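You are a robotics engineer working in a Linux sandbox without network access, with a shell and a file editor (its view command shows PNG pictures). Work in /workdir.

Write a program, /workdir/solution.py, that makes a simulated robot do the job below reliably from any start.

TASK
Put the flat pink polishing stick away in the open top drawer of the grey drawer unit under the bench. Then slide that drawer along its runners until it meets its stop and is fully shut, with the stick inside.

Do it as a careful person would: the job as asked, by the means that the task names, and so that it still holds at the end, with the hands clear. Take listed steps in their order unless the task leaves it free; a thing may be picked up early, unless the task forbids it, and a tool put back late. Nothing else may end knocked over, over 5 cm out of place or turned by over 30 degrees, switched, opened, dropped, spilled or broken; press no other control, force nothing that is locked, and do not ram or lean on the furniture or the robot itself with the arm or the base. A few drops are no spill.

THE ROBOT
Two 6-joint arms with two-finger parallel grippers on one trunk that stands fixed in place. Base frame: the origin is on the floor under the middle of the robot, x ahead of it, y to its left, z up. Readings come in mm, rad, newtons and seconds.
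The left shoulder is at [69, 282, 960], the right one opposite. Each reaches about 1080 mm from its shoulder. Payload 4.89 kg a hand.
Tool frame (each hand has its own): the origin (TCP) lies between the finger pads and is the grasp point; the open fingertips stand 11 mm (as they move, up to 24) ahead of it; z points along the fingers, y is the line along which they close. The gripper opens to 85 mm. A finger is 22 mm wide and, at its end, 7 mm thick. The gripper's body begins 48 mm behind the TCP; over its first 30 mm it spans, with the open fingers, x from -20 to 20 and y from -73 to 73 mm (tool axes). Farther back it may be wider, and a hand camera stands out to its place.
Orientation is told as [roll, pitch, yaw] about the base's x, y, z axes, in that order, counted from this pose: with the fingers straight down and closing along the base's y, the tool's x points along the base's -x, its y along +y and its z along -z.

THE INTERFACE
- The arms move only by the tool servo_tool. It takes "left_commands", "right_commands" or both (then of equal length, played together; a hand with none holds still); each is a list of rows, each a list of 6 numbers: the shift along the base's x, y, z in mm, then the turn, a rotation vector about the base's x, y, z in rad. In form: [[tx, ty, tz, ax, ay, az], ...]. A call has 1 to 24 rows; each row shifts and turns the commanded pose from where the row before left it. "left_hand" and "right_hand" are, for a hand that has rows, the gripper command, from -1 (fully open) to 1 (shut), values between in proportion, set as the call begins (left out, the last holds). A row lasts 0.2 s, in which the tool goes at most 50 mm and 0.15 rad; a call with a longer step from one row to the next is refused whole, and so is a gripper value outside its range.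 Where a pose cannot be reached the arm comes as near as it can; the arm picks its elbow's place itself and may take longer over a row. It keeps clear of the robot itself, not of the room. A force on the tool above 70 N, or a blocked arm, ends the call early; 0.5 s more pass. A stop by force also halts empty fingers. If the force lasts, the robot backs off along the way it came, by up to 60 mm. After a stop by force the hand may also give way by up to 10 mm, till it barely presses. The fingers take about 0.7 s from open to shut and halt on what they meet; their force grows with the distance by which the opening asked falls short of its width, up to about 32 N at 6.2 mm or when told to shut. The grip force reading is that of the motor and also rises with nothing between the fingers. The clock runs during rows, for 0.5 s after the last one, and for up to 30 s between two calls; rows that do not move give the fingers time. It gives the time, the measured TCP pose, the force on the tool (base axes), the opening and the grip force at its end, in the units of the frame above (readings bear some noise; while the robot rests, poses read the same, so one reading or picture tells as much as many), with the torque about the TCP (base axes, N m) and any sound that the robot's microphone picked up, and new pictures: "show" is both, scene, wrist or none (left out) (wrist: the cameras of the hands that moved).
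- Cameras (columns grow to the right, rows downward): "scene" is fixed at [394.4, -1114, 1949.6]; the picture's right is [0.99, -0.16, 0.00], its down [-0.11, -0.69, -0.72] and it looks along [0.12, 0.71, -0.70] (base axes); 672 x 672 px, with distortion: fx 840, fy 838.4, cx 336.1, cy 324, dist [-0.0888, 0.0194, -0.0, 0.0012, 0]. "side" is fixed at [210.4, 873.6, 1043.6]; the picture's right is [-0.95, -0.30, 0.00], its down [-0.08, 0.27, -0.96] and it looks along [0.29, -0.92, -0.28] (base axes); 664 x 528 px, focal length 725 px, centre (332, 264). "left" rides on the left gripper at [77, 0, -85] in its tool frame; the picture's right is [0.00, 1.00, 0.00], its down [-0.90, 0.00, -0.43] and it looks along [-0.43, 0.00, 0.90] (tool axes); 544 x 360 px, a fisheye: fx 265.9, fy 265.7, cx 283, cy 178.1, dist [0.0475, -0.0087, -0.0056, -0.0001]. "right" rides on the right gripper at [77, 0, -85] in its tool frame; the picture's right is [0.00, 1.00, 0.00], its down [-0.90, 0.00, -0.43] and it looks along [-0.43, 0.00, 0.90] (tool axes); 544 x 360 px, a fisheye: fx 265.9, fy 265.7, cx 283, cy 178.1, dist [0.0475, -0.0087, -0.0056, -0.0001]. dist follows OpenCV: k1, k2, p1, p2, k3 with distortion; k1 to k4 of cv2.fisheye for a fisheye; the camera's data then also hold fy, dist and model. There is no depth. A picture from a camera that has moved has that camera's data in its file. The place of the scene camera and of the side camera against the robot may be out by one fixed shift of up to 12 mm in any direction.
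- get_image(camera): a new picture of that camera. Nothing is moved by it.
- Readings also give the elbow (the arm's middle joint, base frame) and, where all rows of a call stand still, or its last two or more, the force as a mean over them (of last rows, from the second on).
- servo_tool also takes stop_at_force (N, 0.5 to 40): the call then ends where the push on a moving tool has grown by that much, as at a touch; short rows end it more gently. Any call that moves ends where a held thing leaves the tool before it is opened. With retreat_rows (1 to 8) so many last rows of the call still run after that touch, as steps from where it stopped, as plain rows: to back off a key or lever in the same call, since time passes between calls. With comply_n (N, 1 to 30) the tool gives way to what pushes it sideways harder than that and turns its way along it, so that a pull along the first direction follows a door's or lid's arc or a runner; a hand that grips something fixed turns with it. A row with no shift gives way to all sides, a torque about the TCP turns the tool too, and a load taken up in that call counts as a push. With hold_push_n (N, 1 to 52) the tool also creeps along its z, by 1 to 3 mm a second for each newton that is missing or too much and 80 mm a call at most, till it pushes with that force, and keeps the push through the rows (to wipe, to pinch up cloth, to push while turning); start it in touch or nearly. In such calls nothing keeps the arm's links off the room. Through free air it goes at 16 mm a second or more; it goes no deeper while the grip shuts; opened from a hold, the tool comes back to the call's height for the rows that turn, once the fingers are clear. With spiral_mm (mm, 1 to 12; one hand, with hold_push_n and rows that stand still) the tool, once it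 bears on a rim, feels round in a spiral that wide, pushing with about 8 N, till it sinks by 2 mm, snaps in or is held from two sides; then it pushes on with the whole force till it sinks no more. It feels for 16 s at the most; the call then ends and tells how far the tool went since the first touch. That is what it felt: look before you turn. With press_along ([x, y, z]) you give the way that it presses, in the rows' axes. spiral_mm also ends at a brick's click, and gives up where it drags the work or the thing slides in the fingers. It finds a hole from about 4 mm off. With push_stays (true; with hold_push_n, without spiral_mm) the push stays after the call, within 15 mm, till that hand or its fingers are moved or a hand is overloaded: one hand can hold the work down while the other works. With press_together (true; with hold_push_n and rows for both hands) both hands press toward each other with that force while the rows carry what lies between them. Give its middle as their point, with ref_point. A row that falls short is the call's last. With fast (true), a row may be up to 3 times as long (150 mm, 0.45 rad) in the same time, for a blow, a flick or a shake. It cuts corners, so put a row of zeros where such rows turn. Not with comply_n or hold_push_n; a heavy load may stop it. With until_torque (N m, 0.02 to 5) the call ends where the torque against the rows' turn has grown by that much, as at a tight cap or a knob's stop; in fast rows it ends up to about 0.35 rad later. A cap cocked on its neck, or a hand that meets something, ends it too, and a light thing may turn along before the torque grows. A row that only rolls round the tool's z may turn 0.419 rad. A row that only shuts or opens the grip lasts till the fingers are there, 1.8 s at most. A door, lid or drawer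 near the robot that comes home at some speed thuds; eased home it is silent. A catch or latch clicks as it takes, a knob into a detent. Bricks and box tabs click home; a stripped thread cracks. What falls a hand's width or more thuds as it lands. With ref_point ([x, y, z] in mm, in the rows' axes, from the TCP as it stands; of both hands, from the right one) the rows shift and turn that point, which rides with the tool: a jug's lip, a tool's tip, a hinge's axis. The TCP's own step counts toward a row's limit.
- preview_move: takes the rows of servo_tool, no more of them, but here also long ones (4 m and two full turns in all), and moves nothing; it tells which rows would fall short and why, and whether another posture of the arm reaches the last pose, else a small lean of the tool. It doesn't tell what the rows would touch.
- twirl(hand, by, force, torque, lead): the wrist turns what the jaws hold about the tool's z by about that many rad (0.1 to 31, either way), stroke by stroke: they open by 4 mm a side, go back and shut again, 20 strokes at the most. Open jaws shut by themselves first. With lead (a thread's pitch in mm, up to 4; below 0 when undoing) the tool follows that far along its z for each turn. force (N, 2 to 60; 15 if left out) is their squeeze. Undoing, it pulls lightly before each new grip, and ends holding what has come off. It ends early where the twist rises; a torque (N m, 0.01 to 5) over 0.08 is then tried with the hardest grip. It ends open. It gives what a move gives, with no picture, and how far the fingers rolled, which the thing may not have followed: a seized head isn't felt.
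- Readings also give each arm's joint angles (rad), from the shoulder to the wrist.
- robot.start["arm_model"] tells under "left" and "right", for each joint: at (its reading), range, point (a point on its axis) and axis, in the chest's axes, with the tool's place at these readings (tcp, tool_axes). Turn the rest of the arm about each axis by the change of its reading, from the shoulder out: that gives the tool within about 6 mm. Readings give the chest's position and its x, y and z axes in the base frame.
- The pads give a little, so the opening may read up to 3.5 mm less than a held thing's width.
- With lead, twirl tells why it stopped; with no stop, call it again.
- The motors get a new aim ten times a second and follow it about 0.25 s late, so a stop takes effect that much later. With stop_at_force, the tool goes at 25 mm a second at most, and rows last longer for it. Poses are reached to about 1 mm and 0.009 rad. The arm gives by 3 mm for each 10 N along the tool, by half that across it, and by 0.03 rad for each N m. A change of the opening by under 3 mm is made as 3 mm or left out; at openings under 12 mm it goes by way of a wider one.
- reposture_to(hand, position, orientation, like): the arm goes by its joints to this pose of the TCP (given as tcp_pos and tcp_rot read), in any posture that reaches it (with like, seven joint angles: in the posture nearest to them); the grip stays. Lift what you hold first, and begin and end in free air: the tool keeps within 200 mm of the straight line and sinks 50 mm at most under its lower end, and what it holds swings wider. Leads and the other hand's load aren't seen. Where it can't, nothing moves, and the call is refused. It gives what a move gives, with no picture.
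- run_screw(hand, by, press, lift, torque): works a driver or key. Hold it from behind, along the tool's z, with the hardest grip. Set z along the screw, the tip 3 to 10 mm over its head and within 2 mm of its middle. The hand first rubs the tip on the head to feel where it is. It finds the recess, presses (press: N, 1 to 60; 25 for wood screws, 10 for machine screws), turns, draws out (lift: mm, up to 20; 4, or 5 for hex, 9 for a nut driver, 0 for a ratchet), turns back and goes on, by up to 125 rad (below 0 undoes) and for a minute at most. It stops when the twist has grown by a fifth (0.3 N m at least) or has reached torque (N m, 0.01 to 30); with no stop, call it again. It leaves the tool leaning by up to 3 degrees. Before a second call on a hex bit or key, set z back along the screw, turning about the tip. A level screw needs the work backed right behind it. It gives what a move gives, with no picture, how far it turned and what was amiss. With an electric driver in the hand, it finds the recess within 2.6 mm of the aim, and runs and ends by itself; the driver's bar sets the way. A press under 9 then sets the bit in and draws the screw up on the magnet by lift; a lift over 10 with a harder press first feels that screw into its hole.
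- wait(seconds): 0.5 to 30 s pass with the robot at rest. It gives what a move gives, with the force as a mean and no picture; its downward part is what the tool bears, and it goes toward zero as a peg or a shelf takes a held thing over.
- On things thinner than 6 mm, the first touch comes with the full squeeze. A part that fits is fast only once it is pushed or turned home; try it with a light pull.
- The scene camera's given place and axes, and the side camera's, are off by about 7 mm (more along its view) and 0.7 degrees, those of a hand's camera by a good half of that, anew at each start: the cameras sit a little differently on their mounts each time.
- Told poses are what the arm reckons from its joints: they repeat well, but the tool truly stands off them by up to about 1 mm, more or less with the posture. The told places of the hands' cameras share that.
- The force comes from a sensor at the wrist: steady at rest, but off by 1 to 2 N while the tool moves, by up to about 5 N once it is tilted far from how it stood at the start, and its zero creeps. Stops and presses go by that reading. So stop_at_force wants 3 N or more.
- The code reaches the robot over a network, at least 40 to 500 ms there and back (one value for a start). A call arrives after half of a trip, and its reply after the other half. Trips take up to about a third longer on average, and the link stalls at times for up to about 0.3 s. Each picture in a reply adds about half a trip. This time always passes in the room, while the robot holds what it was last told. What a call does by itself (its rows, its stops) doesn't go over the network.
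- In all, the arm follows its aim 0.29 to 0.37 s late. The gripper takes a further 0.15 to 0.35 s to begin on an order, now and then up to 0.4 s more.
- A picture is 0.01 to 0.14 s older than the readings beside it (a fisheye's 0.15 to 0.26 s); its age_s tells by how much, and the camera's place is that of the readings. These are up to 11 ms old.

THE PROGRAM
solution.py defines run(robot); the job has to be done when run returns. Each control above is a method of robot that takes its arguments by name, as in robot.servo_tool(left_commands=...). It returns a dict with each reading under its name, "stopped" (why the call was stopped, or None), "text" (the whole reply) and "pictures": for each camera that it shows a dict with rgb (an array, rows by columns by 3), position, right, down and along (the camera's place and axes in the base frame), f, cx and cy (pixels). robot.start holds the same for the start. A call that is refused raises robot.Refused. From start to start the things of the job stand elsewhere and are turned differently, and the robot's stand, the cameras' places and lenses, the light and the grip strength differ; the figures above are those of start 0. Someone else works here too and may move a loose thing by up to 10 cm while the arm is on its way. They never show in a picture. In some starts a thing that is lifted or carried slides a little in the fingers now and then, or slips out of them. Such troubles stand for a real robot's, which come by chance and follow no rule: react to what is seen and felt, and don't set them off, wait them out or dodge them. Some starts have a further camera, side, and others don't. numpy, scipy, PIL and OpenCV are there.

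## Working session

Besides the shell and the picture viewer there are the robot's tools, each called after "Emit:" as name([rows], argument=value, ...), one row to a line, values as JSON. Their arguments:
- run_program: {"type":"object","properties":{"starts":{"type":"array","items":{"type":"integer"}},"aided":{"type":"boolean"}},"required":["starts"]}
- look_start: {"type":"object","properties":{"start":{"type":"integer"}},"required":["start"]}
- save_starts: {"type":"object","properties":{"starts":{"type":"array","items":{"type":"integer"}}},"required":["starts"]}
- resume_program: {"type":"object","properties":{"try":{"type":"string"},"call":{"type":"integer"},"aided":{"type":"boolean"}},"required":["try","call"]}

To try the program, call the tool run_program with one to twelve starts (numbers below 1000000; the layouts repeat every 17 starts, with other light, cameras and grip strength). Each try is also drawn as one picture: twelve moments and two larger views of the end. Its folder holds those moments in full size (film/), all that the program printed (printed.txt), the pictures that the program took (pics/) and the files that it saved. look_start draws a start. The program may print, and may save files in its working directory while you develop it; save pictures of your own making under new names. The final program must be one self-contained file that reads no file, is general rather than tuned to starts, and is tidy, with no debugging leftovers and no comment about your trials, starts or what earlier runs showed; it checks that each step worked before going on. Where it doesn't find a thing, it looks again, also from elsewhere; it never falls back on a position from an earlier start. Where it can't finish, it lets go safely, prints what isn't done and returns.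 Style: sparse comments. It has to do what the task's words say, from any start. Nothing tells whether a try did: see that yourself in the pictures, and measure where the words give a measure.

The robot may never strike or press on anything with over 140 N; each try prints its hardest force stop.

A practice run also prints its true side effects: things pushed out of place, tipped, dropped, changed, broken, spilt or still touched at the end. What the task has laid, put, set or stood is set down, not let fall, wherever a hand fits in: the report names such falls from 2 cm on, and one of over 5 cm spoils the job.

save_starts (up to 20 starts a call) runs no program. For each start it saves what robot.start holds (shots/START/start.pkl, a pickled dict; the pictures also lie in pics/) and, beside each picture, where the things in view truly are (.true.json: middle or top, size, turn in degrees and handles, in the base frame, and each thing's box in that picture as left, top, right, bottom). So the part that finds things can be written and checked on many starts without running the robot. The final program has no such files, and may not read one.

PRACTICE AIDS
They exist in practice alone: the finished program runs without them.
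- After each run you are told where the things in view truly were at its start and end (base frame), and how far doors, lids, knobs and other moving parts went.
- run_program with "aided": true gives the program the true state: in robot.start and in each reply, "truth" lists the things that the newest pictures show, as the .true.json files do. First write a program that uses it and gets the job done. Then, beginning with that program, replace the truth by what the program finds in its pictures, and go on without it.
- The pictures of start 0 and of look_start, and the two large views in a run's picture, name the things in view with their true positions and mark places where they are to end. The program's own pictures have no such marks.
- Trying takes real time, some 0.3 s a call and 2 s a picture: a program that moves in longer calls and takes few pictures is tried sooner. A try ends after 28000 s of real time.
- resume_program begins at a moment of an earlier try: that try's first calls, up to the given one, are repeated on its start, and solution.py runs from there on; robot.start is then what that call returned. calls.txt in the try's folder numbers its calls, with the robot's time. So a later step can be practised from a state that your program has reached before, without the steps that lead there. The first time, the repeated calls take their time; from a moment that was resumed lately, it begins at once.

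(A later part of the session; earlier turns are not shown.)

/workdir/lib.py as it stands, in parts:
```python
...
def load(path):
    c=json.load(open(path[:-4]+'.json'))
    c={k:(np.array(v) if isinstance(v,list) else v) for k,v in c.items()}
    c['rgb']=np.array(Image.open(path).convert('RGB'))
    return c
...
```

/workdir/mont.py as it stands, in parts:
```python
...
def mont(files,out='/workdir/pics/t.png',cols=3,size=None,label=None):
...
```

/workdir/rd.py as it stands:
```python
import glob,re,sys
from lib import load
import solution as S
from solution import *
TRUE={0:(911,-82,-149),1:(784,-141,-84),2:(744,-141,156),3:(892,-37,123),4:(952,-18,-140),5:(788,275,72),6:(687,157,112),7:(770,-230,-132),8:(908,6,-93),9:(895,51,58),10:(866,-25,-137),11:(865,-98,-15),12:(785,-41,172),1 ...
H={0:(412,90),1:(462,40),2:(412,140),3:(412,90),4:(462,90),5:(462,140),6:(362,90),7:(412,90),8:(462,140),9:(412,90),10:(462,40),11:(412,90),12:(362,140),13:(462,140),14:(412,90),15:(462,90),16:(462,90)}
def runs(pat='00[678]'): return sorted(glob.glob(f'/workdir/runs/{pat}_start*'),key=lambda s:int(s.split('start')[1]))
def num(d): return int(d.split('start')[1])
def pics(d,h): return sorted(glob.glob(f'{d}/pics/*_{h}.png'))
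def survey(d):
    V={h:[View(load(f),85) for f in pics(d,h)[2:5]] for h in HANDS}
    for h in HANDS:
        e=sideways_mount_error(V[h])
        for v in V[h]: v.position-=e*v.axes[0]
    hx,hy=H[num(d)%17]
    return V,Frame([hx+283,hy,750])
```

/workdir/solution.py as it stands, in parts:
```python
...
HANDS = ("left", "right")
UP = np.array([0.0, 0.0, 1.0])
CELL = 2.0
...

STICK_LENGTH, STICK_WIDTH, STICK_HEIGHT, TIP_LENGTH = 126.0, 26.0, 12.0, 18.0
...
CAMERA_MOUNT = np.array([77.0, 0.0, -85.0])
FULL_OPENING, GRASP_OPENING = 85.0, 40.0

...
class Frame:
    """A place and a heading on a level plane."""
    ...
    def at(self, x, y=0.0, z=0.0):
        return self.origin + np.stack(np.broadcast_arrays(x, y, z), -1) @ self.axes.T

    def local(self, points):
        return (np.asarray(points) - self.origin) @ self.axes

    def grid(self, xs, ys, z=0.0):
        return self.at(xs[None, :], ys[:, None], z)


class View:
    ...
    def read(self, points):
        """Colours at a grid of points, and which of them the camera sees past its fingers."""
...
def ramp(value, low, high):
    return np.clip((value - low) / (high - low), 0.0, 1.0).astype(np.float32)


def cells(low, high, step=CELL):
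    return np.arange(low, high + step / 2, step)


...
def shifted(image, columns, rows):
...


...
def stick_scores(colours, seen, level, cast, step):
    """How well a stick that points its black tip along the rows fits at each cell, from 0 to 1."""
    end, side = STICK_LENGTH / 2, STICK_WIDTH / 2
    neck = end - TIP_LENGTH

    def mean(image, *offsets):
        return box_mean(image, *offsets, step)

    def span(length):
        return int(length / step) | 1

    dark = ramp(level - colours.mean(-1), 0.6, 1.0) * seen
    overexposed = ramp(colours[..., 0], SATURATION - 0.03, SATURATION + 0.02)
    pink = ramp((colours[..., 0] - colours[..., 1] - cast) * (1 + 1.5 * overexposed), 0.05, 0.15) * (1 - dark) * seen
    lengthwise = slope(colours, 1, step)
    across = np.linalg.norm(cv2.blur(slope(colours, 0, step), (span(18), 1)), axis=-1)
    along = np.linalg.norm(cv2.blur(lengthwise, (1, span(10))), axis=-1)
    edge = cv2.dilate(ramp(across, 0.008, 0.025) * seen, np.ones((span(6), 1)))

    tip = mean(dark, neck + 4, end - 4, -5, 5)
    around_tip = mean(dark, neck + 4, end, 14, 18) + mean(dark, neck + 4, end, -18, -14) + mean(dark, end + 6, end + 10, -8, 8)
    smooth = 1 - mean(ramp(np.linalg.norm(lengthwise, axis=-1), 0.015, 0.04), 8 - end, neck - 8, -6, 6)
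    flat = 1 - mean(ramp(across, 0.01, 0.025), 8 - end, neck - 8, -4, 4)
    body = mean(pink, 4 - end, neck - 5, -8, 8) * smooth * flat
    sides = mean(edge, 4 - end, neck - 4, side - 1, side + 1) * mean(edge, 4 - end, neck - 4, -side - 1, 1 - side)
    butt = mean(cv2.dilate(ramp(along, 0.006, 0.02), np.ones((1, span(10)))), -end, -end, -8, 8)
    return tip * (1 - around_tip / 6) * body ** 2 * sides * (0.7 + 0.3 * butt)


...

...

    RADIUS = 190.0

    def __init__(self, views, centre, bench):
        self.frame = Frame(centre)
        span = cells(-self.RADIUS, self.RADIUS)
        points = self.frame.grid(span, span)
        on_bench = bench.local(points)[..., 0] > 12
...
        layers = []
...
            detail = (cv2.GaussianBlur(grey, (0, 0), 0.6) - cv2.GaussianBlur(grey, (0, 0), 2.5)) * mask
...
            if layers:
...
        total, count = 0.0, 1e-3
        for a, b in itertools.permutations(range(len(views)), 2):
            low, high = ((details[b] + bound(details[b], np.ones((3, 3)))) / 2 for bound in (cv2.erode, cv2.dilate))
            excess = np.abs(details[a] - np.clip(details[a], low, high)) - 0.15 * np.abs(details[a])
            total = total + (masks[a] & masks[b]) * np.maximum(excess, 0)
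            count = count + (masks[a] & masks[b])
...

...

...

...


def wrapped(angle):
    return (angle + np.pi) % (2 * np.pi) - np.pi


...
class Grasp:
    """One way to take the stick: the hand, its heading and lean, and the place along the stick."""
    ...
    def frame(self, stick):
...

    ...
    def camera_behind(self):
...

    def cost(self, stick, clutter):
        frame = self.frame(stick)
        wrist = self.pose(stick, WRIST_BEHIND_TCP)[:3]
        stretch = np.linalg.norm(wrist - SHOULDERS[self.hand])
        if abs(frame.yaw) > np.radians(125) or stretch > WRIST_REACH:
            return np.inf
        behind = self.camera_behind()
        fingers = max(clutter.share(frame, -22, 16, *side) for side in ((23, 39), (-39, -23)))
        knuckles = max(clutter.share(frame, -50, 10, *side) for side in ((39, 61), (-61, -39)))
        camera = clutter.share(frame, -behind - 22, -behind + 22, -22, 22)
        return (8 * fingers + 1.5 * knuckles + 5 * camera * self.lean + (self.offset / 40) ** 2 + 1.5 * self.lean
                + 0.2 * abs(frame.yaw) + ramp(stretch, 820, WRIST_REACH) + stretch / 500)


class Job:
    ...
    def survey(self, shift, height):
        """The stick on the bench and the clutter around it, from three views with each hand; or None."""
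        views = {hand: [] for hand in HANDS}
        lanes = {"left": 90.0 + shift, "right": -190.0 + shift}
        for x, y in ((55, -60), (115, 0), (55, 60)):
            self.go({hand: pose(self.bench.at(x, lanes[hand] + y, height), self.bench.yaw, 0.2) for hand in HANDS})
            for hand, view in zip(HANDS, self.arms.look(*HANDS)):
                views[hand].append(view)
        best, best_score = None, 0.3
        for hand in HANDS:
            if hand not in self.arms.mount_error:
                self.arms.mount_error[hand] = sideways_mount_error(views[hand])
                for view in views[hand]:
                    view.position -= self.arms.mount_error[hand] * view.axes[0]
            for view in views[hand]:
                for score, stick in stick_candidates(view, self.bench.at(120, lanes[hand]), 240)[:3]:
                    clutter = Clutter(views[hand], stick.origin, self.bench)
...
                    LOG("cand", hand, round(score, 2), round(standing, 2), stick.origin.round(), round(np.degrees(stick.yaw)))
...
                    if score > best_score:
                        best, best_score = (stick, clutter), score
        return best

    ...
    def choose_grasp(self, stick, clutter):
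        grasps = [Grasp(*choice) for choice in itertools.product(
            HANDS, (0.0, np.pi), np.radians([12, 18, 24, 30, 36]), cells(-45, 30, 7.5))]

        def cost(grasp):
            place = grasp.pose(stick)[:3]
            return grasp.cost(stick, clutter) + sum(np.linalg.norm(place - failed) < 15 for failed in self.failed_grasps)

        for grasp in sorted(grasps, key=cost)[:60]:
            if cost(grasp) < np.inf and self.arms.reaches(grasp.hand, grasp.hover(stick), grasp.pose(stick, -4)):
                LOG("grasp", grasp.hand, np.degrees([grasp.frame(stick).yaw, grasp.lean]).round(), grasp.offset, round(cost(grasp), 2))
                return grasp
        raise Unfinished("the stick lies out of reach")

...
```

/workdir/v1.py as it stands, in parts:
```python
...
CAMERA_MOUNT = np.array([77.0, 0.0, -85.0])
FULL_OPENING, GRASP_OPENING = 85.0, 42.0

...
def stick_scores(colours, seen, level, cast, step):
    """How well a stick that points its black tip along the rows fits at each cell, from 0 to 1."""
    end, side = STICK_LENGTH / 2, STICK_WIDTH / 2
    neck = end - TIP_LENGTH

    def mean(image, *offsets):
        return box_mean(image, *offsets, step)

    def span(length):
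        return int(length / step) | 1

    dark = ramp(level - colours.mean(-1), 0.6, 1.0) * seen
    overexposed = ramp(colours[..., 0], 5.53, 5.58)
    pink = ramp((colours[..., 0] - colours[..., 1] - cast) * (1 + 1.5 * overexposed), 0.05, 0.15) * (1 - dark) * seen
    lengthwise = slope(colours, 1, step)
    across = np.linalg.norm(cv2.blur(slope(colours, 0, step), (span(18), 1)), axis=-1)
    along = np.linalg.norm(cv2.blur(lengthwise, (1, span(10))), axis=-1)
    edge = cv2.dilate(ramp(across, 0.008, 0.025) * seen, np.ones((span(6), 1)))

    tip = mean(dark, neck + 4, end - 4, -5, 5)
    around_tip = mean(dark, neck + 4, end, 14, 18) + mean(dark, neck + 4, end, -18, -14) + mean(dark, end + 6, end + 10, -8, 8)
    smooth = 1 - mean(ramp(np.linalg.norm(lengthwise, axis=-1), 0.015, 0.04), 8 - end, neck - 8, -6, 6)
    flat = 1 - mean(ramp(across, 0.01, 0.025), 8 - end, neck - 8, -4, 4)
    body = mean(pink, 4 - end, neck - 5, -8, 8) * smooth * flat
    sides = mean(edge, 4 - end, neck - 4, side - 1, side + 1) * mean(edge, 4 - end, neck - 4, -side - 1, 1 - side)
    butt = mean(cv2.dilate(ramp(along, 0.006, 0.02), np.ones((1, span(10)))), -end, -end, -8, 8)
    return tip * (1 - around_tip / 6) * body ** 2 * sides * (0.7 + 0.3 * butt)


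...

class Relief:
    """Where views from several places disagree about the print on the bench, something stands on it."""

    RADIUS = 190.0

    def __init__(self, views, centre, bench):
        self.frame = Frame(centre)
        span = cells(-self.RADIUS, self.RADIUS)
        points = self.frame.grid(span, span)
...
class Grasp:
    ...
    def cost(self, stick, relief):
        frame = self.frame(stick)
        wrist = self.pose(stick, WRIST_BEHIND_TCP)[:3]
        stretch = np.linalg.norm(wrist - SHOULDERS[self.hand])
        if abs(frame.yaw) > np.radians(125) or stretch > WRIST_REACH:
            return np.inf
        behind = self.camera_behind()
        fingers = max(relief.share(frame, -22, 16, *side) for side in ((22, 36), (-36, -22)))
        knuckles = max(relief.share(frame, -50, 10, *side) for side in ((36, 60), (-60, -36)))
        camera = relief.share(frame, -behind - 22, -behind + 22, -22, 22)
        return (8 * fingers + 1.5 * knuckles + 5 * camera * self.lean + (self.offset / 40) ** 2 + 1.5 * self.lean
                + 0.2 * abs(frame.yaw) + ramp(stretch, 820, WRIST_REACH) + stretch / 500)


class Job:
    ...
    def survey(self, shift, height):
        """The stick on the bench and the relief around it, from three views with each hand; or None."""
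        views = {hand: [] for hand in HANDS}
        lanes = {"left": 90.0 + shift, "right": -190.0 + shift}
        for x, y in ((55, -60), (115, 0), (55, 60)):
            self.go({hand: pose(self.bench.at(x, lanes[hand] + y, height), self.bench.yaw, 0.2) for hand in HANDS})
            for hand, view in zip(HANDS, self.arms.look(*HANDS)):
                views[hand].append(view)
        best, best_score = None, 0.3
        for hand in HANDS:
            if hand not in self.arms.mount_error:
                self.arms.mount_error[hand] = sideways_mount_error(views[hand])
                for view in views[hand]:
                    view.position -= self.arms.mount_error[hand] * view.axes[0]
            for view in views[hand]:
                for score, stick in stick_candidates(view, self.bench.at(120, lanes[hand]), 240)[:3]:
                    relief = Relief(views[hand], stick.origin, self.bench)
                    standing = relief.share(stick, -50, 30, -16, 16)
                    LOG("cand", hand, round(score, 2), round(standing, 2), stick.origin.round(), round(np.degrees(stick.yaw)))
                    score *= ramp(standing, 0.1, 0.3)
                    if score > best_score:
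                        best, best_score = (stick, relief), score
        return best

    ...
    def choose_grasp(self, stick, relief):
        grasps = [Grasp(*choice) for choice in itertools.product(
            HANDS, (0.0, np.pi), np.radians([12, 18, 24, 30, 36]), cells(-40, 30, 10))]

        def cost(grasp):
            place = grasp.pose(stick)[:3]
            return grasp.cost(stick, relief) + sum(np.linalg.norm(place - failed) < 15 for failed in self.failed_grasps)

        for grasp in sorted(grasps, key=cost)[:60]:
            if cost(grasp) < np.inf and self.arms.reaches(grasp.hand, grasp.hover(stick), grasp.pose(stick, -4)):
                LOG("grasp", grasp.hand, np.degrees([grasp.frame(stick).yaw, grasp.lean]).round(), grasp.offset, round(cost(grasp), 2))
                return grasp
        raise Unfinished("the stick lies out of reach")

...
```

View /workdir/pics/t.png

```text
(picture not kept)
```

```bash
cd /workdir && python - <<'EOF'
s=open('solution.py').read()
a=s.index('class Relief:'); b=s.index('def wrapped(')
s=s[:a]+'''class Clutter:
    """What stands on the bench near a point: views from several places agree only on the flat print."""

    RADIUS = 190.0

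    def __init__(self, views, centre, bench):
        self.frame = Frame(centre)
        span = cells(-self.RADIUS, self.RADIUS)
        points = self.frame.grid(span, span)
        on_bench = bench.local(points)[..., 0] > 12
        pictures, seens = zip(*(view.read(points) for view in views))
        masks = [cv2.erode(seen.astype(np.float32), np.ones((7, 7))) * on_bench for seen in seens]
        shared = np.all(masks, 0)
        gains = np.array([np.percentile(picture[shared, 1], 25) if shared.any() else 0.0 for picture in pictures])
        layers = []
        for picture, mask, gain in zip(pictures, masks, gains):
            grey = np.minimum(picture, SATURATION + gain - gains.max()).mean(-1).astype(np.float32)
            detail = (cv2.GaussianBlur(grey, (0, 0), 0.6) - cv2.GaussianBlur(grey, (0, 0), 2.5)) * mask
            layer = np.dstack([detail, mask, ramp(np.percentile(grey, 80) - grey, 0.5, 0.8)])
            if layers:
                shift, _ = cv2.phaseCorrelate(np.tanh(layers[0][..., 0] / 0.05), np.tanh(detail / 0.05))
                layer = shifted(layer, *np.clip(shift, -4, 4))
            layers.append(layer)
        details, masks, darks = np.moveaxis(layers, -1, 0)
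        masks = masks > 0.99
        total, count = 0.0, 1e-3
        for a, b in itertools.permutations(range(len(views)), 2):
            low, high = ((details[b] + bound(details[b], np.ones((3, 3)))) / 2 for bound in (cv2.erode, cv2.dilate))
            excess = np.abs(details[a] - np.clip(details[a], low, high)) - 0.15 * np.abs(details[a])
            total = total + (masks[a] & masks[b]) * np.maximum(excess, 0)
            count = count + (masks[a] & masks[b])
        self.mismatch = cv2.blur((total / count).astype(np.float32), (3, 3))
        contrast = cv2.dilate(np.abs(details).min(0), np.ones((5, 5)))
        solid = cv2.morphologyEx(np.where(masks, darks, 1).min(0) * masks.any(0), cv2.MORPH_OPEN, np.ones((6, 6)))
        self.taken = np.maximum(ramp(self.mismatch - 0.12 * contrast, 0.005, 0.02), solid)

    def mean(self, image, frame, x0, x1, y0, y1):
        points = self.frame.local(frame.grid(cells(x0, x1), cells(y0, y1)))
        index = ((points + self.RADIUS) / CELL).astype(np.float32)
        return float(cv2.remap(image, index[..., 0], index[..., 1], cv2.INTER_LINEAR).mean())

    def share(self, frame, *rectangle):
        """How much of a rectangle in this frame is taken by things."""
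        return self.mean(self.taken, frame, *rectangle)

    def standing(self, stick):
        """From 0 for a mere pattern in the print to 1 for a stick that stands out from the bench."""
        return float(ramp(self.mean(self.mismatch, stick, -68, 32, -18, 18), 0.002, 0.008))


'''+s[b:]
s=s.replace("CELL = 2.0\n","CELL = 2.0\nSATURATION = 5.56\n")
s=s.replace("ramp(colours[..., 0], 5.53, 5.58)","ramp(colours[..., 0], SATURATION - 0.03, SATURATION + 0.02)")
s=s.replace("relief","clutter").replace("Relief","Clutter")
s=s.replace("""standing = clutter.share(stick, -50, 30, -16, 16)""","standing = clutter.standing(stick)")
s=s.replace("score *= ramp(standing, 0.1, 0.3)","score *= standing")
s=s.replace("((22, 36), (-36, -22))","((23, 39), (-39, -23))").replace("((36, 60), (-60, -36))","((39, 61), (-61, -39))")
s=s.replace("cells(-40, 30, 10)","cells(-45, 30, 7.5)").replace("85.0, 42.0","85.0, 40.0")
open('solution.py','w').write(s)
EOF
cat > t3.py <<'EOF'
from rd import *; from mont import mont
import pickle
def one(d):
    V,B=survey(d); n=num(d); t=TRUE[n%17]; out=[]; best=None
    for h,s,o,y in pickle.load(open(d+'/cands.pkl','rb')):
        if s<.25: continue
        f=Frame(o,y); ok=np.hypot(*(o[:2]-t[:2]))<20
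        r=Clutter(V[h],o,B); a=r.standing(f); out.append((ok,round(s*a,2)))
        if best is None or s*a>best[0]: best=(s*a,f,r,h)
    _,f,r,h=best
    G=[Grasp(*c) for c in itertools.product(HANDS,(0.,np.pi),np.radians([12,18,24,30,36]),cells(-45,30,7.5))]
    g=min(G,key=lambda g:g.cost(f,r))
    sp=cells(-190,190); col,seen=V[h][2].read(r.frame.grid(sp,sp))
    rgb=(np.clip(np.exp(col)-12,0,255)*seen[...,None]).astype(np.uint8)
    m=(np.dstack([r.taken]*3)*255).astype(np.uint8); F=g.frame(f); b=g.camera_behind()
    for im in (rgb,m):
      for x0,x1,y0,y1 in ((-11,11,20,32),(-11,11,-32,-20),(-b-15,-b+15,-15,15)):
        P=(r.frame.local(F.at(np.array([x0,x1,x1,x0]),np.array([y0,y0,y1,y1])))[:,:2]+190)/2
        cv2.polylines(im,[P.round().astype(np.int32)],True,(255,0,0))
    return n,f"T {max(s for ok,s in out if ok)} F {max([s for ok,s in out if not ok],default=0)} {g.hand} yaw {np.degrees(F.yaw):.0f} lean {np.degrees(g.lean):.0f} off {g.offset} cost {g.cost(f,r):.2f}",np.hstack([rgb,m])
if __name__=='__main__':
    from multiprocessing import Pool
    cv2.setNumThreads(1)
    R=Pool(2).map(one,runs())
    for n,o,_ in R: print(n,o)
    mont([r[2] for r in R],cols=4,label=[r[0] for r in R])
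EOF
time python t3.py
```

```text
0 T 0.84 F 0.29 right yaw 28 lean 24 off -7.5 cost 3.50
1 T 0.93 F 0.1 right yaw 96 lean 12 off 15.0 cost 3.11
2 T 0.52 F 0.11 right yaw -24 lean 12 off 15.0 cost 2.36
3 T 0.74 F 0.09 left yaw -56 lean 36 off -30.0 cost 3.94
4 T 0.82 F 0.29 right yaw 40 lean 36 off 0.0 cost 2.77
5 T 0.68 F 0.16 left yaw 72 lean 12 off 7.5 cost 2.30
6 T 0.72 F 0.14 left yaw -68 lean 12 off -7.5 cost 2.43
7 T 0.64 F 0.02 right yaw 48 lean 12 off 15.0 cost 2.37
8 T 0.72 F 0.1 right yaw 84 lean 24 off 7.5 cost 3.87
9 T 0.6 F 0.06 right yaw 56 lean 36 off -7.5 cost 2.92
10 T 0.82 F 0.33 right yaw 44 lean 18 off -7.5 cost 3.06
11 T 0.89 F 0.12 right yaw -16 lean 12 off 0.0 cost 2.96
12 T 0.66 F 0.0 right yaw -8 lean 12 off -15.0 cost 2.77
13 T 0.9 F 0.11 left yaw -76 lean 18 off -7.5 cost 3.13
14 T 0.58 F 0.29 right yaw 20 lean 12 off 0.0 cost 2.24
15 T 0.93 F 0.1 right yaw 80 lean 12 off 30.0 cost 3.85
16 T 0.59 F 0.04 right yaw -88 lean 12 off -37.5 cost 4.57
real	0m2.170s
user	0m3.450s
sys	0m0.175s
```

View /workdir/pics/t.png

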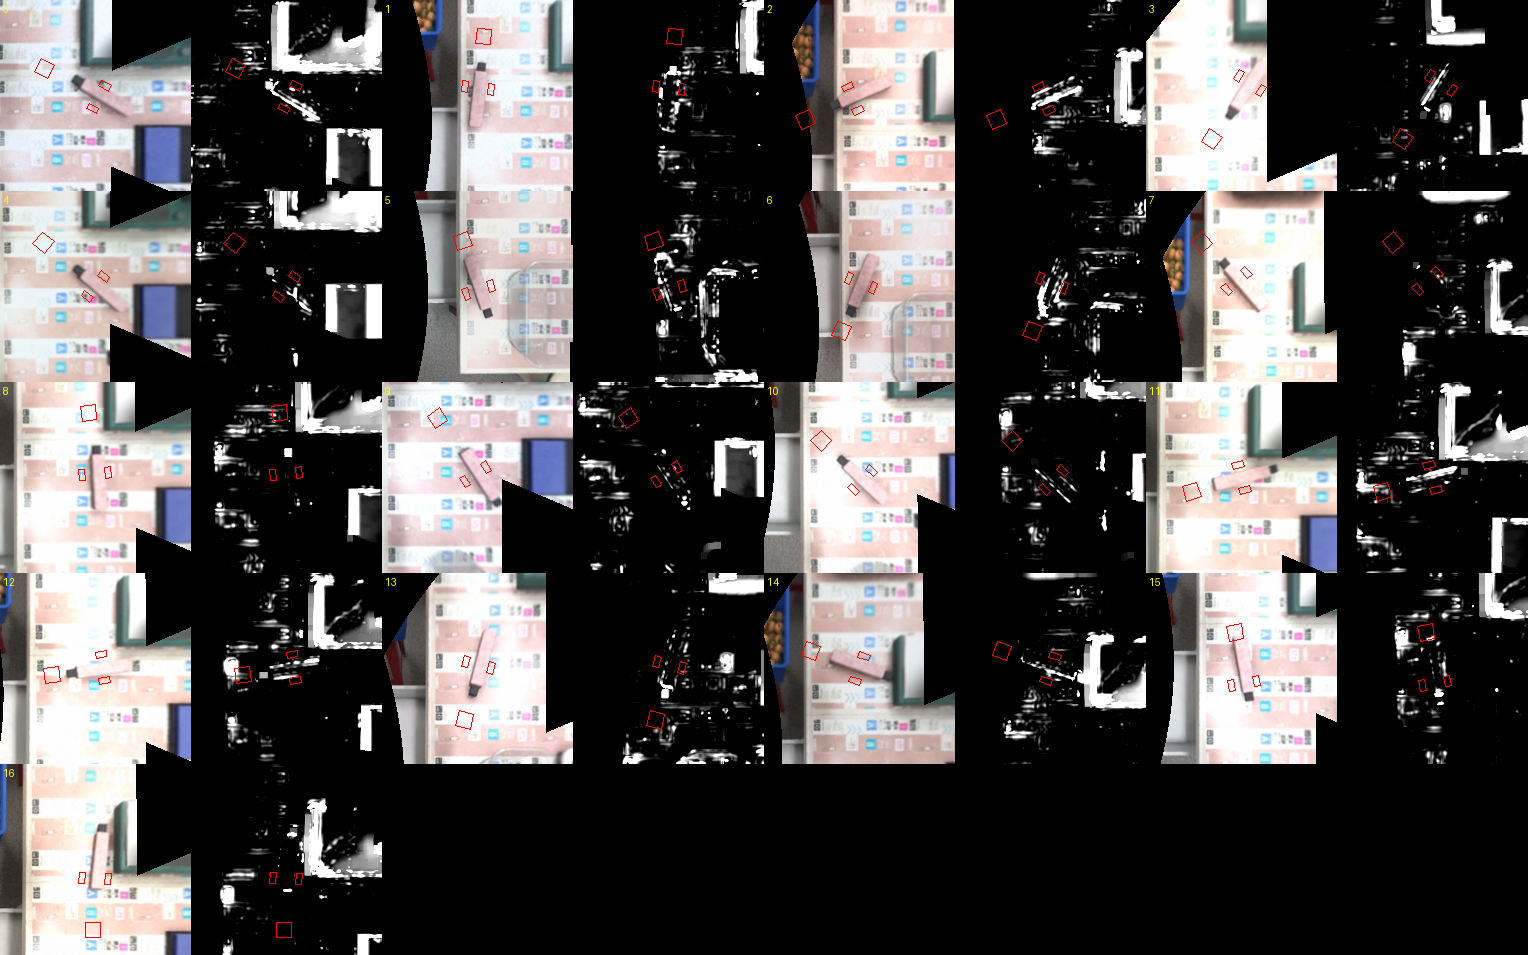

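Emit:
run_program(starts=[33,50,101,102,103,104,105,106,107,108,109,110])

```text
start 33: the program ran to its end; ended at 159 s after 56 calls; force stops 0; side effects: none; picture: runs/009_start33/film.png
truly, at the start (base frame, mm): polishing stick middle [891.0, -168.0, 756.0], turned -85.0 degrees; top drawer unit drawer inside top [763.0, 90.0, 490.0], turned -90.0 degrees; top drawer unit drawer middle [703.0, 90.0, 503.0], slid to 300.0 (shut 0.0, open 455.0); sample box middle [885.0, 270.0, 784.0], turned -90.0 degrees; press ram middle [1030.0, -200.0, 919.0], slid to -0.0 (shut 0.0, open 42.0); leaf sprig middle [830.0, -537.0, 771.0], turned -100.0 degrees; creased face half middle [853.0, -541.0, 780.0], turned -100.0 degrees; creased face half middle [917.0, -501.0, 780.0], turned 110.0 degrees; unglued toy peach middle [853.0, -541.0, 763.0], turned -100.0 degrees; unglued toy peach middle [917.0, -501.0, 763.0], turned 110.0 degrees; leaf sprig middle [939.0, -493.0, 771.0], turned 110.0 degrees; press lever middle [1093.0, -247.0, 987.0], turned to -0.0 degrees (shut 0.0, open 105.0); shallow steel tray middle [878.0, -562.0, 765.0], turned -95.0 degrees; cardboard liner middle [878.0, -562.0, 753.0], turned -95.0 degrees; toy peach middle [819.0, -606.0, 771.0], turned -110.0 degrees; creased face half middle [879.0, -613.0, 780.0], turned -30.0 degrees
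truly, at the end (base frame, mm): polishing stick middle [1005.0, 85.0, 496.0], turned 0.0 degrees; top drawer unit drawer middle [1003.0, 90.0, 503.0], slid to -0.0 (shut 0.0, open 455.0)
truly, parts that move: top drawer unit drawer slides from 0 (shut) to 455 (open) mm: 300 at the start, -0 to 300 on the way, -0 at the end; press ram slides from 0 (shut) to 42 (open) mm: -0 at the start, -0 to -0 on the way, -0 at the end; press lever turns from 0 (shut) to 105 (open) degrees: -0 at the start, -0 to -0 on the way, -0 at the end; kitchen scale tare button slides from 0 (shut) to 2 (open) mm: -0 at the start, -0 to -0 on the way, -0 at the end; ink pad lid turns from 0 (shut) to 180 (open) degrees: 180 at the start, 180 to 180 on the way, 180 at the end; middle drawer unit drawer slides from 0 (shut) to 455 (open) mm: 0 at the start, 0 to 0 on the way, 0 at the end
The stick is in the drawer and the drawer is shut.

start 50: the program ran to its end; ended at 562 s after 208 calls; force stops 0; side effects: none; picture: runs/009_start50/film.png
truly, at the start (base frame, mm): polishing stick middle [891.0, -168.0, 756.0], turned -85.0 degrees; top drawer unit drawer inside top [763.0, 90.0, 490.0], turned -90.0 degrees; top drawer unit drawer middle [703.0, 90.0, 503.0], slid to 300.0 (shut 0.0, open 455.0); press ram middle [1030.0, -200.0, 919.0], slid to -0.0 (shut 0.0, open 42.0); sample box middle [885.0, 270.0, 784.0], turned -90.0 degrees; leaf sprig middle [830.0, -537.0, 771.0], turned -100.0 degrees; creased face half middle [853.0, -541.0, 780.0], turned -100.0 degrees; unglued toy peach middle [853.0, -541.0, 763.0], turned -100.0 degrees; creased face half middle [917.0, -501.0, 780.0], turned 110.0 degrees; unglued toy peach middle [917.0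, -501.0, 763.0], turned 110.0 degrees; leaf sprig middle [939.0, -493.0, 771.0], turned 110.0 degrees
truly, at the end (base frame, mm): polishing stick middle [1006.0, 91.0, 496.0], turned 0.0 degrees; top drawer unit drawer middle [1003.0, 90.0, 503.0], slid to -0.0 (shut 0.0, open 455.0)
truly, parts that move: top drawer unit drawer slides from 0 (shut) to 455 (open) mm: 300 at the start, 0 to 300 on the way, -0 at the end; press ram slides from 0 (shut) to 42 (open) mm: -0 at the start, -0 to -0 on the way, -0 at the end; press lever turns from 0 (shut) to 105 (open) degrees: -0 at the start, -0 to -0 on the way, -0 at the end; kitchen scale tare button slides from 0 (shut) to 2 (open) mm: -0 at the start, -0 to -0 on the way, -0 at the end; ink pad lid turns from 0 (shut) to 180 (open) degrees: 180 at the start, 180 to 180 on the way, 180 at the end; middle drawer unit drawer slides from 0 (shut) to 455 (open) mm: 0 at the start, 0 to 0 on the way, 0 at the end
Looking again: a move was stopped in row 11 (right hand): the force on the tool changed by as much as was asked; the commanded pose now lies on the row's line, as far along as the tool got.
Looking again: a finger came down on something.
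Looking again: a finger came down on something.
Looking again: a finger came down on something.
Looking again: a move was stopped in row 11 (right hand): the force on the tool changed by as much as was asked; the commanded pose now lies on the row's line, as far along as the tool got.
Looking again: a move was stopped in row 11 (right hand): the force on the tool changed by as much as was asked; the commanded pose now lies on the row's line, as far along as the tool got.
Looking again: a finger came down on something.
The stick is in the drawer and the drawer is shut.

start 101: the program ran to its end; ended at 241 s after 99 calls; force stops 0; side effects: none; picture: runs/009_start101/film.png
truly, at the start (base frame, mm): polishing stick middle [891.0, -168.0, 756.0], turned -85.0 degrees; top drawer unit drawer inside top [763.0, 90.0, 490.0], turned -90.0 degrees; top drawer unit drawer middle [703.0, 90.0, 503.0], slid to 300.0 (shut 0.0, open 455.0); sample box middle [885.0, 270.0, 784.0], turned -90.0 degrees; leaf sprig middle [830.0, -537.0, 771.0], turned -100.0 degrees; creased face half middle [853.0, -541.0, 780.0], turned -100.0 degrees; unglued toy peach middle [853.0, -541.0, 763.0], turned -100.0 degrees; creased face half middle [917.0, -501.0, 780.0], turned 110.0 degrees; unglued toy peach middle [917.0, -501.0, 763.0], turned 110.0 degrees; toy peach middle [819.0, -606.0, 771.0], turned -110.0 degrees; press ram middle [1030.0, -200.0, 919.0], slid to -0.0 (shut 0.0, open 42.0); leaf sprig middle [939.0, -493.0, 771.0], turned 110.0 degrees; shallow steel tray middle [878.0, -562.0, 765.0], turned -95.0 degrees; cardboard liner middle [878.0, -562.0, 753.0], turned -95.0 degrees
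truly, at the end (base frame, mm): polishing stick middle [1014.0, 87.0, 496.0], turned 0.0 degrees; top drawer unit drawer middle [1003.0, 90.0, 503.0], slid to -0.0 (shut 0.0, open 455.0)
truly, parts that move: top drawer unit drawer slides from 0 (shut) to 455 (open) mm: 300 at the start, -0 to 300 on the way, -0 at the end; press ram slides from 0 (shut) to 42 (open) mm: -0 at the start, -0 to -0 on the way, -0 at the end; press lever turns from 0 (shut) to 105 (open) degrees: -0 at the start, -0 to -0 on the way, -0 at the end; kitchen scale tare button slides from 0 (shut) to 2 (open) mm: -0 at the start, -0 to -0 on the way, -0 at the end; ink pad lid turns from 0 (shut) to 180 (open) degrees: 180 at the start, 180 to 180 on the way, 180 at the end; middle drawer unit drawer slides from 0 (shut) to 455 (open) mm: 0 at the start, 0 to 0 on the way, 0 at the end
Looking again: a finger came down on something.
Looking again: a move was stopped in row 11 (right hand): the force on the tool changed by as much as was asked; the commanded pose now lies on the row's line, as far along as the tool got.
The stick is in the drawer and the drawer is shut.

start 102: the program ran to its end; ended at 167 s after 56 calls; force stops 0; side effects: none; picture: runs/009_start102/film.png
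truly, at the start (base frame, mm): polishing stick middle [911.0, -82.0, 756.0], turned -149.0 degrees; top drawer unit drawer inside top [713.0, 90.0, 490.0], turned -90.0 degrees; top drawer unit drawer middle [653.0, 90.0, 503.0], slid to 300.0 (shut 0.0, open 455.0); sample box middle [835.0, 270.0, 784.0], turned -90.0 degrees; press ram middle [980.0, -200.0, 919.0], slid to -0.0 (shut 0.0, open 42.0); leaf sprig middle [780.0, -537.0, 771.0], turned -100.0 degrees; kitchen scale tare button middle [974.0, 205.0, 769.0], slid to -0.0 (shut 0.0, open 2.0); creased face half middle [803.0, -541.0, 780.0], turned -100.0 degrees; unglued toy peach middle [803.0, -541.0, 763.0], turned -100.0 degrees; creased face half middle [867.0, -501.0, 780.0], turned 110.0 degrees; unglued toy peach middle [867.0, -501.0, 763.0], turned 110.0 degrees
truly, at the end (base frame, mm): polishing stick middle [940.0, 88.0, 496.0], turned -180.0 degrees; top drawer unit drawer middle [953.0, 90.0, 503.0], slid to -0.0 (shut 0.0, open 455.0); sample box middle [835.0, 270.0, 784.0], turned -90.0 degrees
truly, parts that move: top drawer unit drawer slides from 0 (shut) to 455 (open) mm: 300 at the start, -0 to 300 on the way, -0 at the end; press ram slides from 0 (shut) to 42 (open) mm: -0 at the start, -0 to -0 on the way, -0 at the end; kitchen scale tare button slides from 0 (shut) to 2 (open) mm: -0 at the start, -0 to -0 on the way, -0 at the end; press lever turns from 0 (shut) to 105 (open) degrees: -0 at the start, -0 to -0 on the way, -0 at the end; ink pad lid turns from 0 (shut) to 180 (open) degrees: 180 at the start, 180 to 180 on the way, 180 at the end; middle drawer unit drawer slides from 0 (shut) to 455 (open) mm: 0 at the start, 0 to 0 on the way, 0 at the end
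The stick is in the drawer and the drawer is shut.

start 103: the program ran to its end; ended at 153 s after 55 calls; force stops 0; side effects: none; picture: runs/009_start103/film.png
truly, at the start (base frame, mm): polishing stick middle [784.0, -141.0, 756.0], turned -84.0 degrees; top drawer unit drawer inside top [763.0, 40.0, 490.0], turned -90.0 degrees; top drawer unit drawer middle [703.0, 40.0, 503.0], slid to 300.0 (shut 0.0, open 455.0); sample box middle [885.0, 220.0, 784.0], turned -90.0 degrees
truly, at the end (base frame, mm): polishing stick middle [1019.0, 32.0, 496.0], turned 0.0 degrees; top drawer unit drawer middle [1003.0, 40.0, 503.0], slid to -0.0 (shut 0.0, open 455.0)
truly, parts that move: top drawer unit drawer slides from 0 (shut) to 455 (open) mm: 300 at the start, -0 to 300 on the way, -0 at the end; press ram slides from 0 (shut) to 42 (open) mm: -0 at the start, -0 to -0 on the way, -0 at the end; kitchen scale tare button slides from 0 (shut) to 2 (open) mm: -0 at the start, -0 to -0 on the way, -0 at the end; ink pad lid turns from 0 (shut) to 180 (open) degrees: 180 at the start, 180 to 180 on the way, 180 at the end; press lever turns from 0 (shut) to 105 (open) degrees: -0 at the start, -0 to -0 on the way, -0 at the end; middle drawer unit drawer slides from 0 (shut) to 455 (open) mm: 0 at the start, 0 to 0 on the way, 0 at the end
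The stick is in the drawer and the drawer is shut.

start 104: the program ran to its end; ended at 142 s after 53 calls; force stops 0; side effects: none; picture: runs/009_start104/film.png
truly, at the start (base frame, mm): polishing stick middle [744.0, -141.0, 756.0], turned 156.0 degrees; top drawer unit drawer inside top [713.0, 140.0, 490.0], turned -90.0 degrees; top drawer unit drawer middle [653.0, 140.0, 503.0], slid to 300.0 (shut 0.0, open 455.0); sample box middle [835.0, 320.0, 784.0], turned -90.0 degrees; press ram middle [980.0, -150.0, 919.0], slid to -0.0 (shut 0.0, open 42.0); leaf sprig middle [780.0, -487.0, 771.0], turned -100.0 degrees; creased face half middle [803.0, -491.0, 780.0], turned -100.0 degrees; kitchen scale tare button middle [974.0, 255.0, 769.0], slid to -0.0 (shut 0.0, open 2.0); unglued toy peach middle [803.0, -491.0, 763.0], turned -100.0 degrees; creased face half middle [867.0, -451.0, 780.0], turned 110.0 degrees; unglued toy peach middle [867.0, -451.0, 763.0], turned 110.0 degrees; leaf sprig middle [889.0, -443.0, 771.0], turned 110.0 degrees; press lever middle [1043.0, -197.0, 987.0], turned to -0.0 degrees (shut 0.0, open 105.0); shallow steel tray middle [828.0, -512.0, 765.0], turned -95.0 degrees; cardboard liner middle [828.0, -512.0, 753.0], turned -95.0 degrees
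truly, at the end (base frame, mm): polishing stick middle [920.0, 141.0, 496.0], turned 179.0 degrees; top drawer unit drawer middle [953.0, 140.0, 503.0], slid to -0.0 (shut 0.0, open 455.0); sample box middle [835.0, 320.0, 784.0], turned -90.0 degrees
truly, parts that move: top drawer unit drawer slides from 0 (shut) to 455 (open) mm: 300 at the start, -0 to 300 on the way, -0 at the end; press ram slides from 0 (shut) to 42 (open) mm: -0 at the start, -0 to -0 on the way, -0 at the end; kitchen scale tare button slides from 0 (shut) to 2 (open) mm: -0 at the start, -0 to -0 on the way, -0 at the end; press lever turns from 0 (shut) to 105 (open) degrees: -0 at the start, -0 to -0 on the way, -0 at the end; ink pad lid turns from 0 (shut) to 180 (open) degrees: 180 at the start, 180 to 180 on the way, 180 at the end; middle drawer unit drawer slides from 0 (shut) to 455 (open) mm: 0 at the start, 0 to 0 on the way, 0 at the end
The stick is in the drawer and the drawer is shut.

start 105: the program ran to its end; ended at 168 s after 56 calls; force stops 0; side effects: none; picture: runs/009_start105/film.png
truly, at the start (base frame, mm): polishing stick middle [892.0, -37.0, 756.0], turned 123.0 degrees; top drawer unit drawer inside top [713.0, 90.0, 490.0], turned -90.0 degrees; top drawer unit drawer middle [653.0, 90.0, 503.0], slid to 300.0 (shut 0.0, open 455.0); sample box middle [835.0, 270.0, 784.0], turned -90.0 degrees; kitchen scale tare button middle [974.0, 205.0, 769.0], slid to -0.0 (shut 0.0, open 2.0); press ram middle [980.0, -200.0, 919.0], slid to -0.0 (shut 0.0, open 42.0); kitchen scale middle [1060.0, 260.0, 759.0], turned -90.0 degrees
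truly, at the end (base frame, mm): polishing stick middle [943.0, 92.0, 496.0], turned 180.0 degrees; top drawer unit drawer middle [953.0, 90.0, 503.0], slid to -0.0 (shut 0.0, open 455.0); sample box middle [835.0, 270.0, 784.0], turned -90.0 degrees
truly, parts that move: top drawer unit drawer slides from 0 (shut) to 455 (open) mm: 300 at the start, -0 to 300 on the way, -0 at the end; kitchen scale tare button slides from 0 (shut) to 2 (open) mm: -0 at the start, -0 to -0 on the way, -0 at the end; press ram slides from 0 (shut) to 42 (open) mm: -0 at the start, -0 to -0 on the way, -0 at the end; press lever turns from 0 (shut) to 105 (open) degrees: -0 at the start, -0 to -0 on the way, -0 at the end; ink pad lid turns from 0 (shut) to 180 (open) degrees: 180 at the start, 180 to 180 on the way, 180 at the end; middle drawer unit drawer slides from 0 (shut) to 455 (open) mm: 0 at the start, 0 to 0 on the way, 0 at the end
The stick is in the drawer and the drawer is shut.

start 106: the program ran to its end; ended at 156 s after 58 calls; force stops 0; side effects: none; picture: runs/009_start106/film.png
truly, at the start (base frame, mm): polishing stick middle [952.0, -18.0, 756.0], turned -140.0 degrees; top drawer unit drawer inside top [763.0, 90.0, 490.0], turned -90.0 degrees; top drawer unit drawer middle [703.0, 90.0, 503.0], slid to 300.0 (shut 0.0, open 455.0); sample box middle [885.0, 270.0, 784.0], turned -90.0 degrees; press ram middle [1030.0, -200.0, 919.0], slid to -0.0 (shut 0.0, open 42.0); leaf sprig middle [830.0, -537.0, 771.0], turned -100.0 degrees; creased face half middle [853.0, -541.0, 780.0], turned -100.0 degrees; unglued toy peach middle [853.0, -541.0, 763.0], turned -100.0 degrees; creased face half middle [917.0, -501.0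, 780.0], turned 110.0 degrees; unglued toy peach middle [917.0, -501.0, 763.0], turned 110.0 degrees; leaf sprig middle [939.0, -493.0, 771.0], turned 110.0 degrees; shallow steel tray middle [878.0, -562.0, 765.0], turned -95.0 degrees; press lever middle [1093.0, -247.0, 987.0], turned to -0.0 degrees (shut 0.0, open 105.0); cardboard liner middle [878.0, -562.0, 753.0], turned -95.0 degrees; toy peach middle [819.0, -606.0, 771.0], turned -110.0 degrees
truly, at the end (base frame, mm): polishing stick middle [1012.0, 87.0, 496.0], turned 180.0 degrees; top drawer unit drawer middle [1003.0, 90.0, 503.0], slid to -0.0 (shut 0.0, open 455.0)
truly, parts that move: top drawer unit drawer slides from 0 (shut) to 455 (open) mm: 300 at the start, -0 to 300 on the way, -0 at the end; press ram slides from 0 (shut) to 42 (open) mm: -0 at the start, -0 to -0 on the way, -0 at the end; press lever turns from 0 (shut) to 105 (open) degrees: -0 at the start, -0 to -0 on the way, -0 at the end; kitchen scale tare button slides from 0 (shut) to 2 (open) mm: -0 at the start, -0 to -0 on the way, -0 at the end; ink pad lid turns from 0 (shut) to 180 (open) degrees: 180 at the start, 180 to 180 on the way, 180 at the end; middle drawer unit drawer slides from 0 (shut) to 455 (open) mm: 0 at the start, 0 to 0 on the way, 0 at the end
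The stick is in the drawer and the drawer is shut.

start 107: the program ran to its end; ended at 203 s after 75 calls; force stops 0; side effects: none; picture: runs/009_start107/film.png
truly, at the start (base frame, mm): polishing stick middle [788.0, 275.0, 756.0], turned 72.0 degrees; top drawer unit drawer inside top [763.0, 140.0, 490.0], turned -90.0 degrees; top drawer unit drawer middle [703.0, 140.0, 503.0], slid to 300.0 (shut 0.0, open 455.0); sample box middle [885.0, 320.0, 784.0], turned -90.0 degrees
truly, at the end (base frame, mm): polishing stick middle [975.0, 136.0, 496.0], turned 0.0 degrees; top drawer unit drawer middle [1003.0, 140.0, 503.0], slid to -0.0 (shut 0.0, open 455.0)
truly, parts that move: top drawer unit drawer slides from 0 (shut) to 455 (open) mm: 300 at the start, -0 to 300 on the way, -0 at the end; press ram slides from 0 (shut) to 42 (open) mm: -0 at the start, -0 to -0 on the way, -0 at the end; press lever turns from 0 (shut) to 105 (open) degrees: -0 at the start, -0 to -0 on the way, -0 at the end; kitchen scale tare button slides from 0 (shut) to 2 (open) mm: -0 at the start, -0 to -0 on the way, -0 at the end; ink pad lid turns from 0 (shut) to 180 (open) degrees: 180 at the start, 180 to 180 on the way, 180 at the end; middle drawer unit drawer slides from 0 (shut) to 455 (open) mm: 0 at the start, 0 to 0 on the way, 0 at the end
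Looking again: a move was stopped in row 11 (left hand): the force on the tool changed by as much as was asked; the commanded pose now lies on the row's line, as far along as the tool got.
The stick is in the drawer and the drawer is shut.

start 108: the program ran to its end; ended at 176 s after 55 calls; force stops 0; side effects: none; picture: runs/009_start108/film.png
truly, at the start (base frame, mm): polishing stick middle [687.0, 157.0, 756.0], turned 112.0 degrees; top drawer unit drawer inside top [663.0, 90.0, 490.0], turned -90.0 degrees; top drawer unit drawer middle [603.0, 90.0, 503.0], slid to 300.0 (shut 0.0, open 455.0); press ram middle [930.0, -200.0, 919.0], slid to -0.0 (shut 0.0, open 42.0); press lever middle [993.0, -247.0, 987.0], turned to -0.0 degrees (shut 0.0, open 105.0); sample box middle [785.0, 270.0, 784.0], turned -90.0 degrees; creased face half middle [817.0, -501.0, 780.0], turned 110.0 degrees; leaf sprig middle [839.0, -493.0, 771.0], turned 110.0 degrees; unglued toy peach middle [817.0, -501.0, 763.0], turned 110.0 degrees; leaf sprig middle [730.0, -537.0, 771.0], turned -100.0 degrees; creased face half middle [753.0, -541.0, 780.0], turned -100.0 degrees; unglued toy peach middle [753.0, -541.0, 763.0], turned -100.0 degrees; shallow steel tray middle [778.0, -562.0, 765.0], turned -95.0 degrees; cardboard liner middle [778.0, -562.0, 753.0], turned -95.0 degrees; ink pad middle [964.0, 30.0, 757.0], turned -90.0 degrees
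truly, at the end (base frame, mm): polishing stick middle [883.0, 85.0, 496.0], turned 180.0 degrees; top drawer unit drawer middle [903.0, 90.0, 503.0], slid to -0.0 (shut 0.0, open 455.0); sample box middle [785.0, 270.0, 784.0], turned -90.0 degrees
truly, parts that move: top drawer unit drawer slides from 0 (shut) to 455 (open) mm: 300 at the start, -0 to 300 on the way, -0 at the end; press ram slides from 0 (shut) to 42 (open) mm: -0 at the start, -0 to -0 on the way, -0 at the end; press lever turns from 0 (shut) to 105 (open) degrees: -0 at the start, -0 to -0 on the way, -0 at the end; kitchen scale tare button slides from 0 (shut) to 2 (open) mm: -0 at the start, -0 to -0 on the way, -0 at the end; ink pad lid turns from 0 (shut) to 180 (open) degrees: 180 at the start, 180 to 180 on the way, 180 at the end; middle drawer unit drawer slides from 0 (shut) to 455 (open) mm: 0 at the start, 0 to 0 on the way, 0 at the end
The stick is in the drawer and the drawer is shut.

start 109: the program ran to its end; ended at 147 s after 55 calls; force stops 0; side effects: none; picture: runs/009_start109/film.png
truly, at the start (base frame, mm): polishing stick middle [770.0, -230.0, 756.0], turned -132.0 degrees; top drawer unit drawer inside top [713.0, 90.0, 490.0], turned -90.0 degrees; top drawer unit drawer middle [653.0, 90.0, 503.0], slid to 300.0 (shut 0.0, open 455.0); sample box middle [835.0, 270.0, 784.0], turned -90.0 degrees; kitchen scale tare button middle [974.0, 205.0, 769.0], slid to -0.0 (shut 0.0, open 2.0); leaf sprig middle [780.0, -537.0, 771.0], turned -100.0 degrees; creased face half middle [803.0, -541.0, 780.0], turned -100.0 degrees; unglued toy peach middle [803.0, -541.0, 763.0], turned -100.0 degrees; press ram middle [980.0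, -200.0, 919.0], slid to -0.0 (shut 0.0, open 42.0); creased face half middle [867.0, -501.0, 780.0], turned 110.0 degrees; unglued toy peach middle [867.0, -501.0, 763.0], turned 110.0 degrees; leaf sprig middle [889.0, -493.0, 771.0], turned 110.0 degrees; shallow steel tray middle [828.0, -562.0, 765.0], turned -95.0 degrees; cardboard liner middle [828.0, -562.0, 753.0], turned -95.0 degrees; toy peach middle [769.0, -606.0, 771.0], turned -110.0 degrees; kitchen scale middle [1060.0, 260.0, 759.0], turned -90.0 degrees
truly, at the end (base frame, mm): polishing stick middle [957.0, 85.0, 496.0], turned -180.0 degrees; top drawer unit drawer middle [953.0, 90.0, 503.0], slid to -0.0 (shut 0.0, open 455.0); sample box middle [835.0, 270.0, 784.0], turned -90.0 degrees
truly, parts that move: top drawer unit drawer slides from 0 (shut) to 455 (open) mm: 300 at the start, 0 to 300 on the way, -0 at the end; kitchen scale tare button slides from 0 (shut) to 2 (open) mm: -0 at the start, -0 to -0 on the way, -0 at the end; press ram slides from 0 (shut) to 42 (open) mm: -0 at the start, -0 to -0 on the way, -0 at the end; press lever turns from 0 (shut) to 105 (open) degrees: -0 at the start, -0 to -0 on the way, -0 at the end; ink pad lid turns from 0 (shut) to 180 (open) degrees: 180 at the start, 180 to 180 on the way, 180 at the end; middle drawer unit drawer slides from 0 (shut) to 455 (open) mm: 0 at the start, 0 to 0 on the way, 0 at the end
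The stick is in the drawer and the drawer is shut.

start 110: the program ran to its end; ended at 154 s after 55 calls; force stops 0; side effects: none; picture: runs/009_start110/film.png
truly, at the start (base frame, mm): polishing stick middle [908.0, 6.0, 756.0], turned -93.0 degrees; top drawer unit drawer inside top [763.0, 140.0, 490.0], turned -90.0 degrees; top drawer unit drawer middle [703.0, 140.0, 503.0], slid to 300.0 (shut 0.0, open 455.0); sample box middle [885.0, 320.0, 784.0], turned -90.0 degrees; press ram middle [1030.0, -150.0, 919.0], slid to -0.0 (shut 0.0, open 42.0)
truly, at the end (base frame, mm): polishing stick middle [1012.0, 138.0, 496.0], turned 180.0 degrees; top drawer unit drawer middle [1003.0, 140.0, 503.0], slid to -0.0 (shut 0.0, open 455.0)
truly, parts that move: top drawer unit drawer slides from 0 (shut) to 455 (open) mm: 300 at the start, -0 to 300 on the way, -0 at the end; press ram slides from 0 (shut) to 42 (open) mm: -0 at the start, -0 to -0 on the way, -0 at the end; press lever turns from 0 (shut) to 105 (open) degrees: -0 at the start, -0 to -0 on the way, -0 at the end; kitchen scale tare button slides from 0 (shut) to 2 (open) mm: -0 at the start, -0 to -0 on the way, -0 at the end; ink pad lid turns from 0 (shut) to 180 (open) degrees: 180 at the start, 180 to 180 on the way, 180 at the end; middle drawer unit drawer slides from 0 (shut) to 455 (open) mm: 0 at the start, 0 to 0 on the way, 0 at the end
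The stick is in the drawer and the drawer is shut.
```

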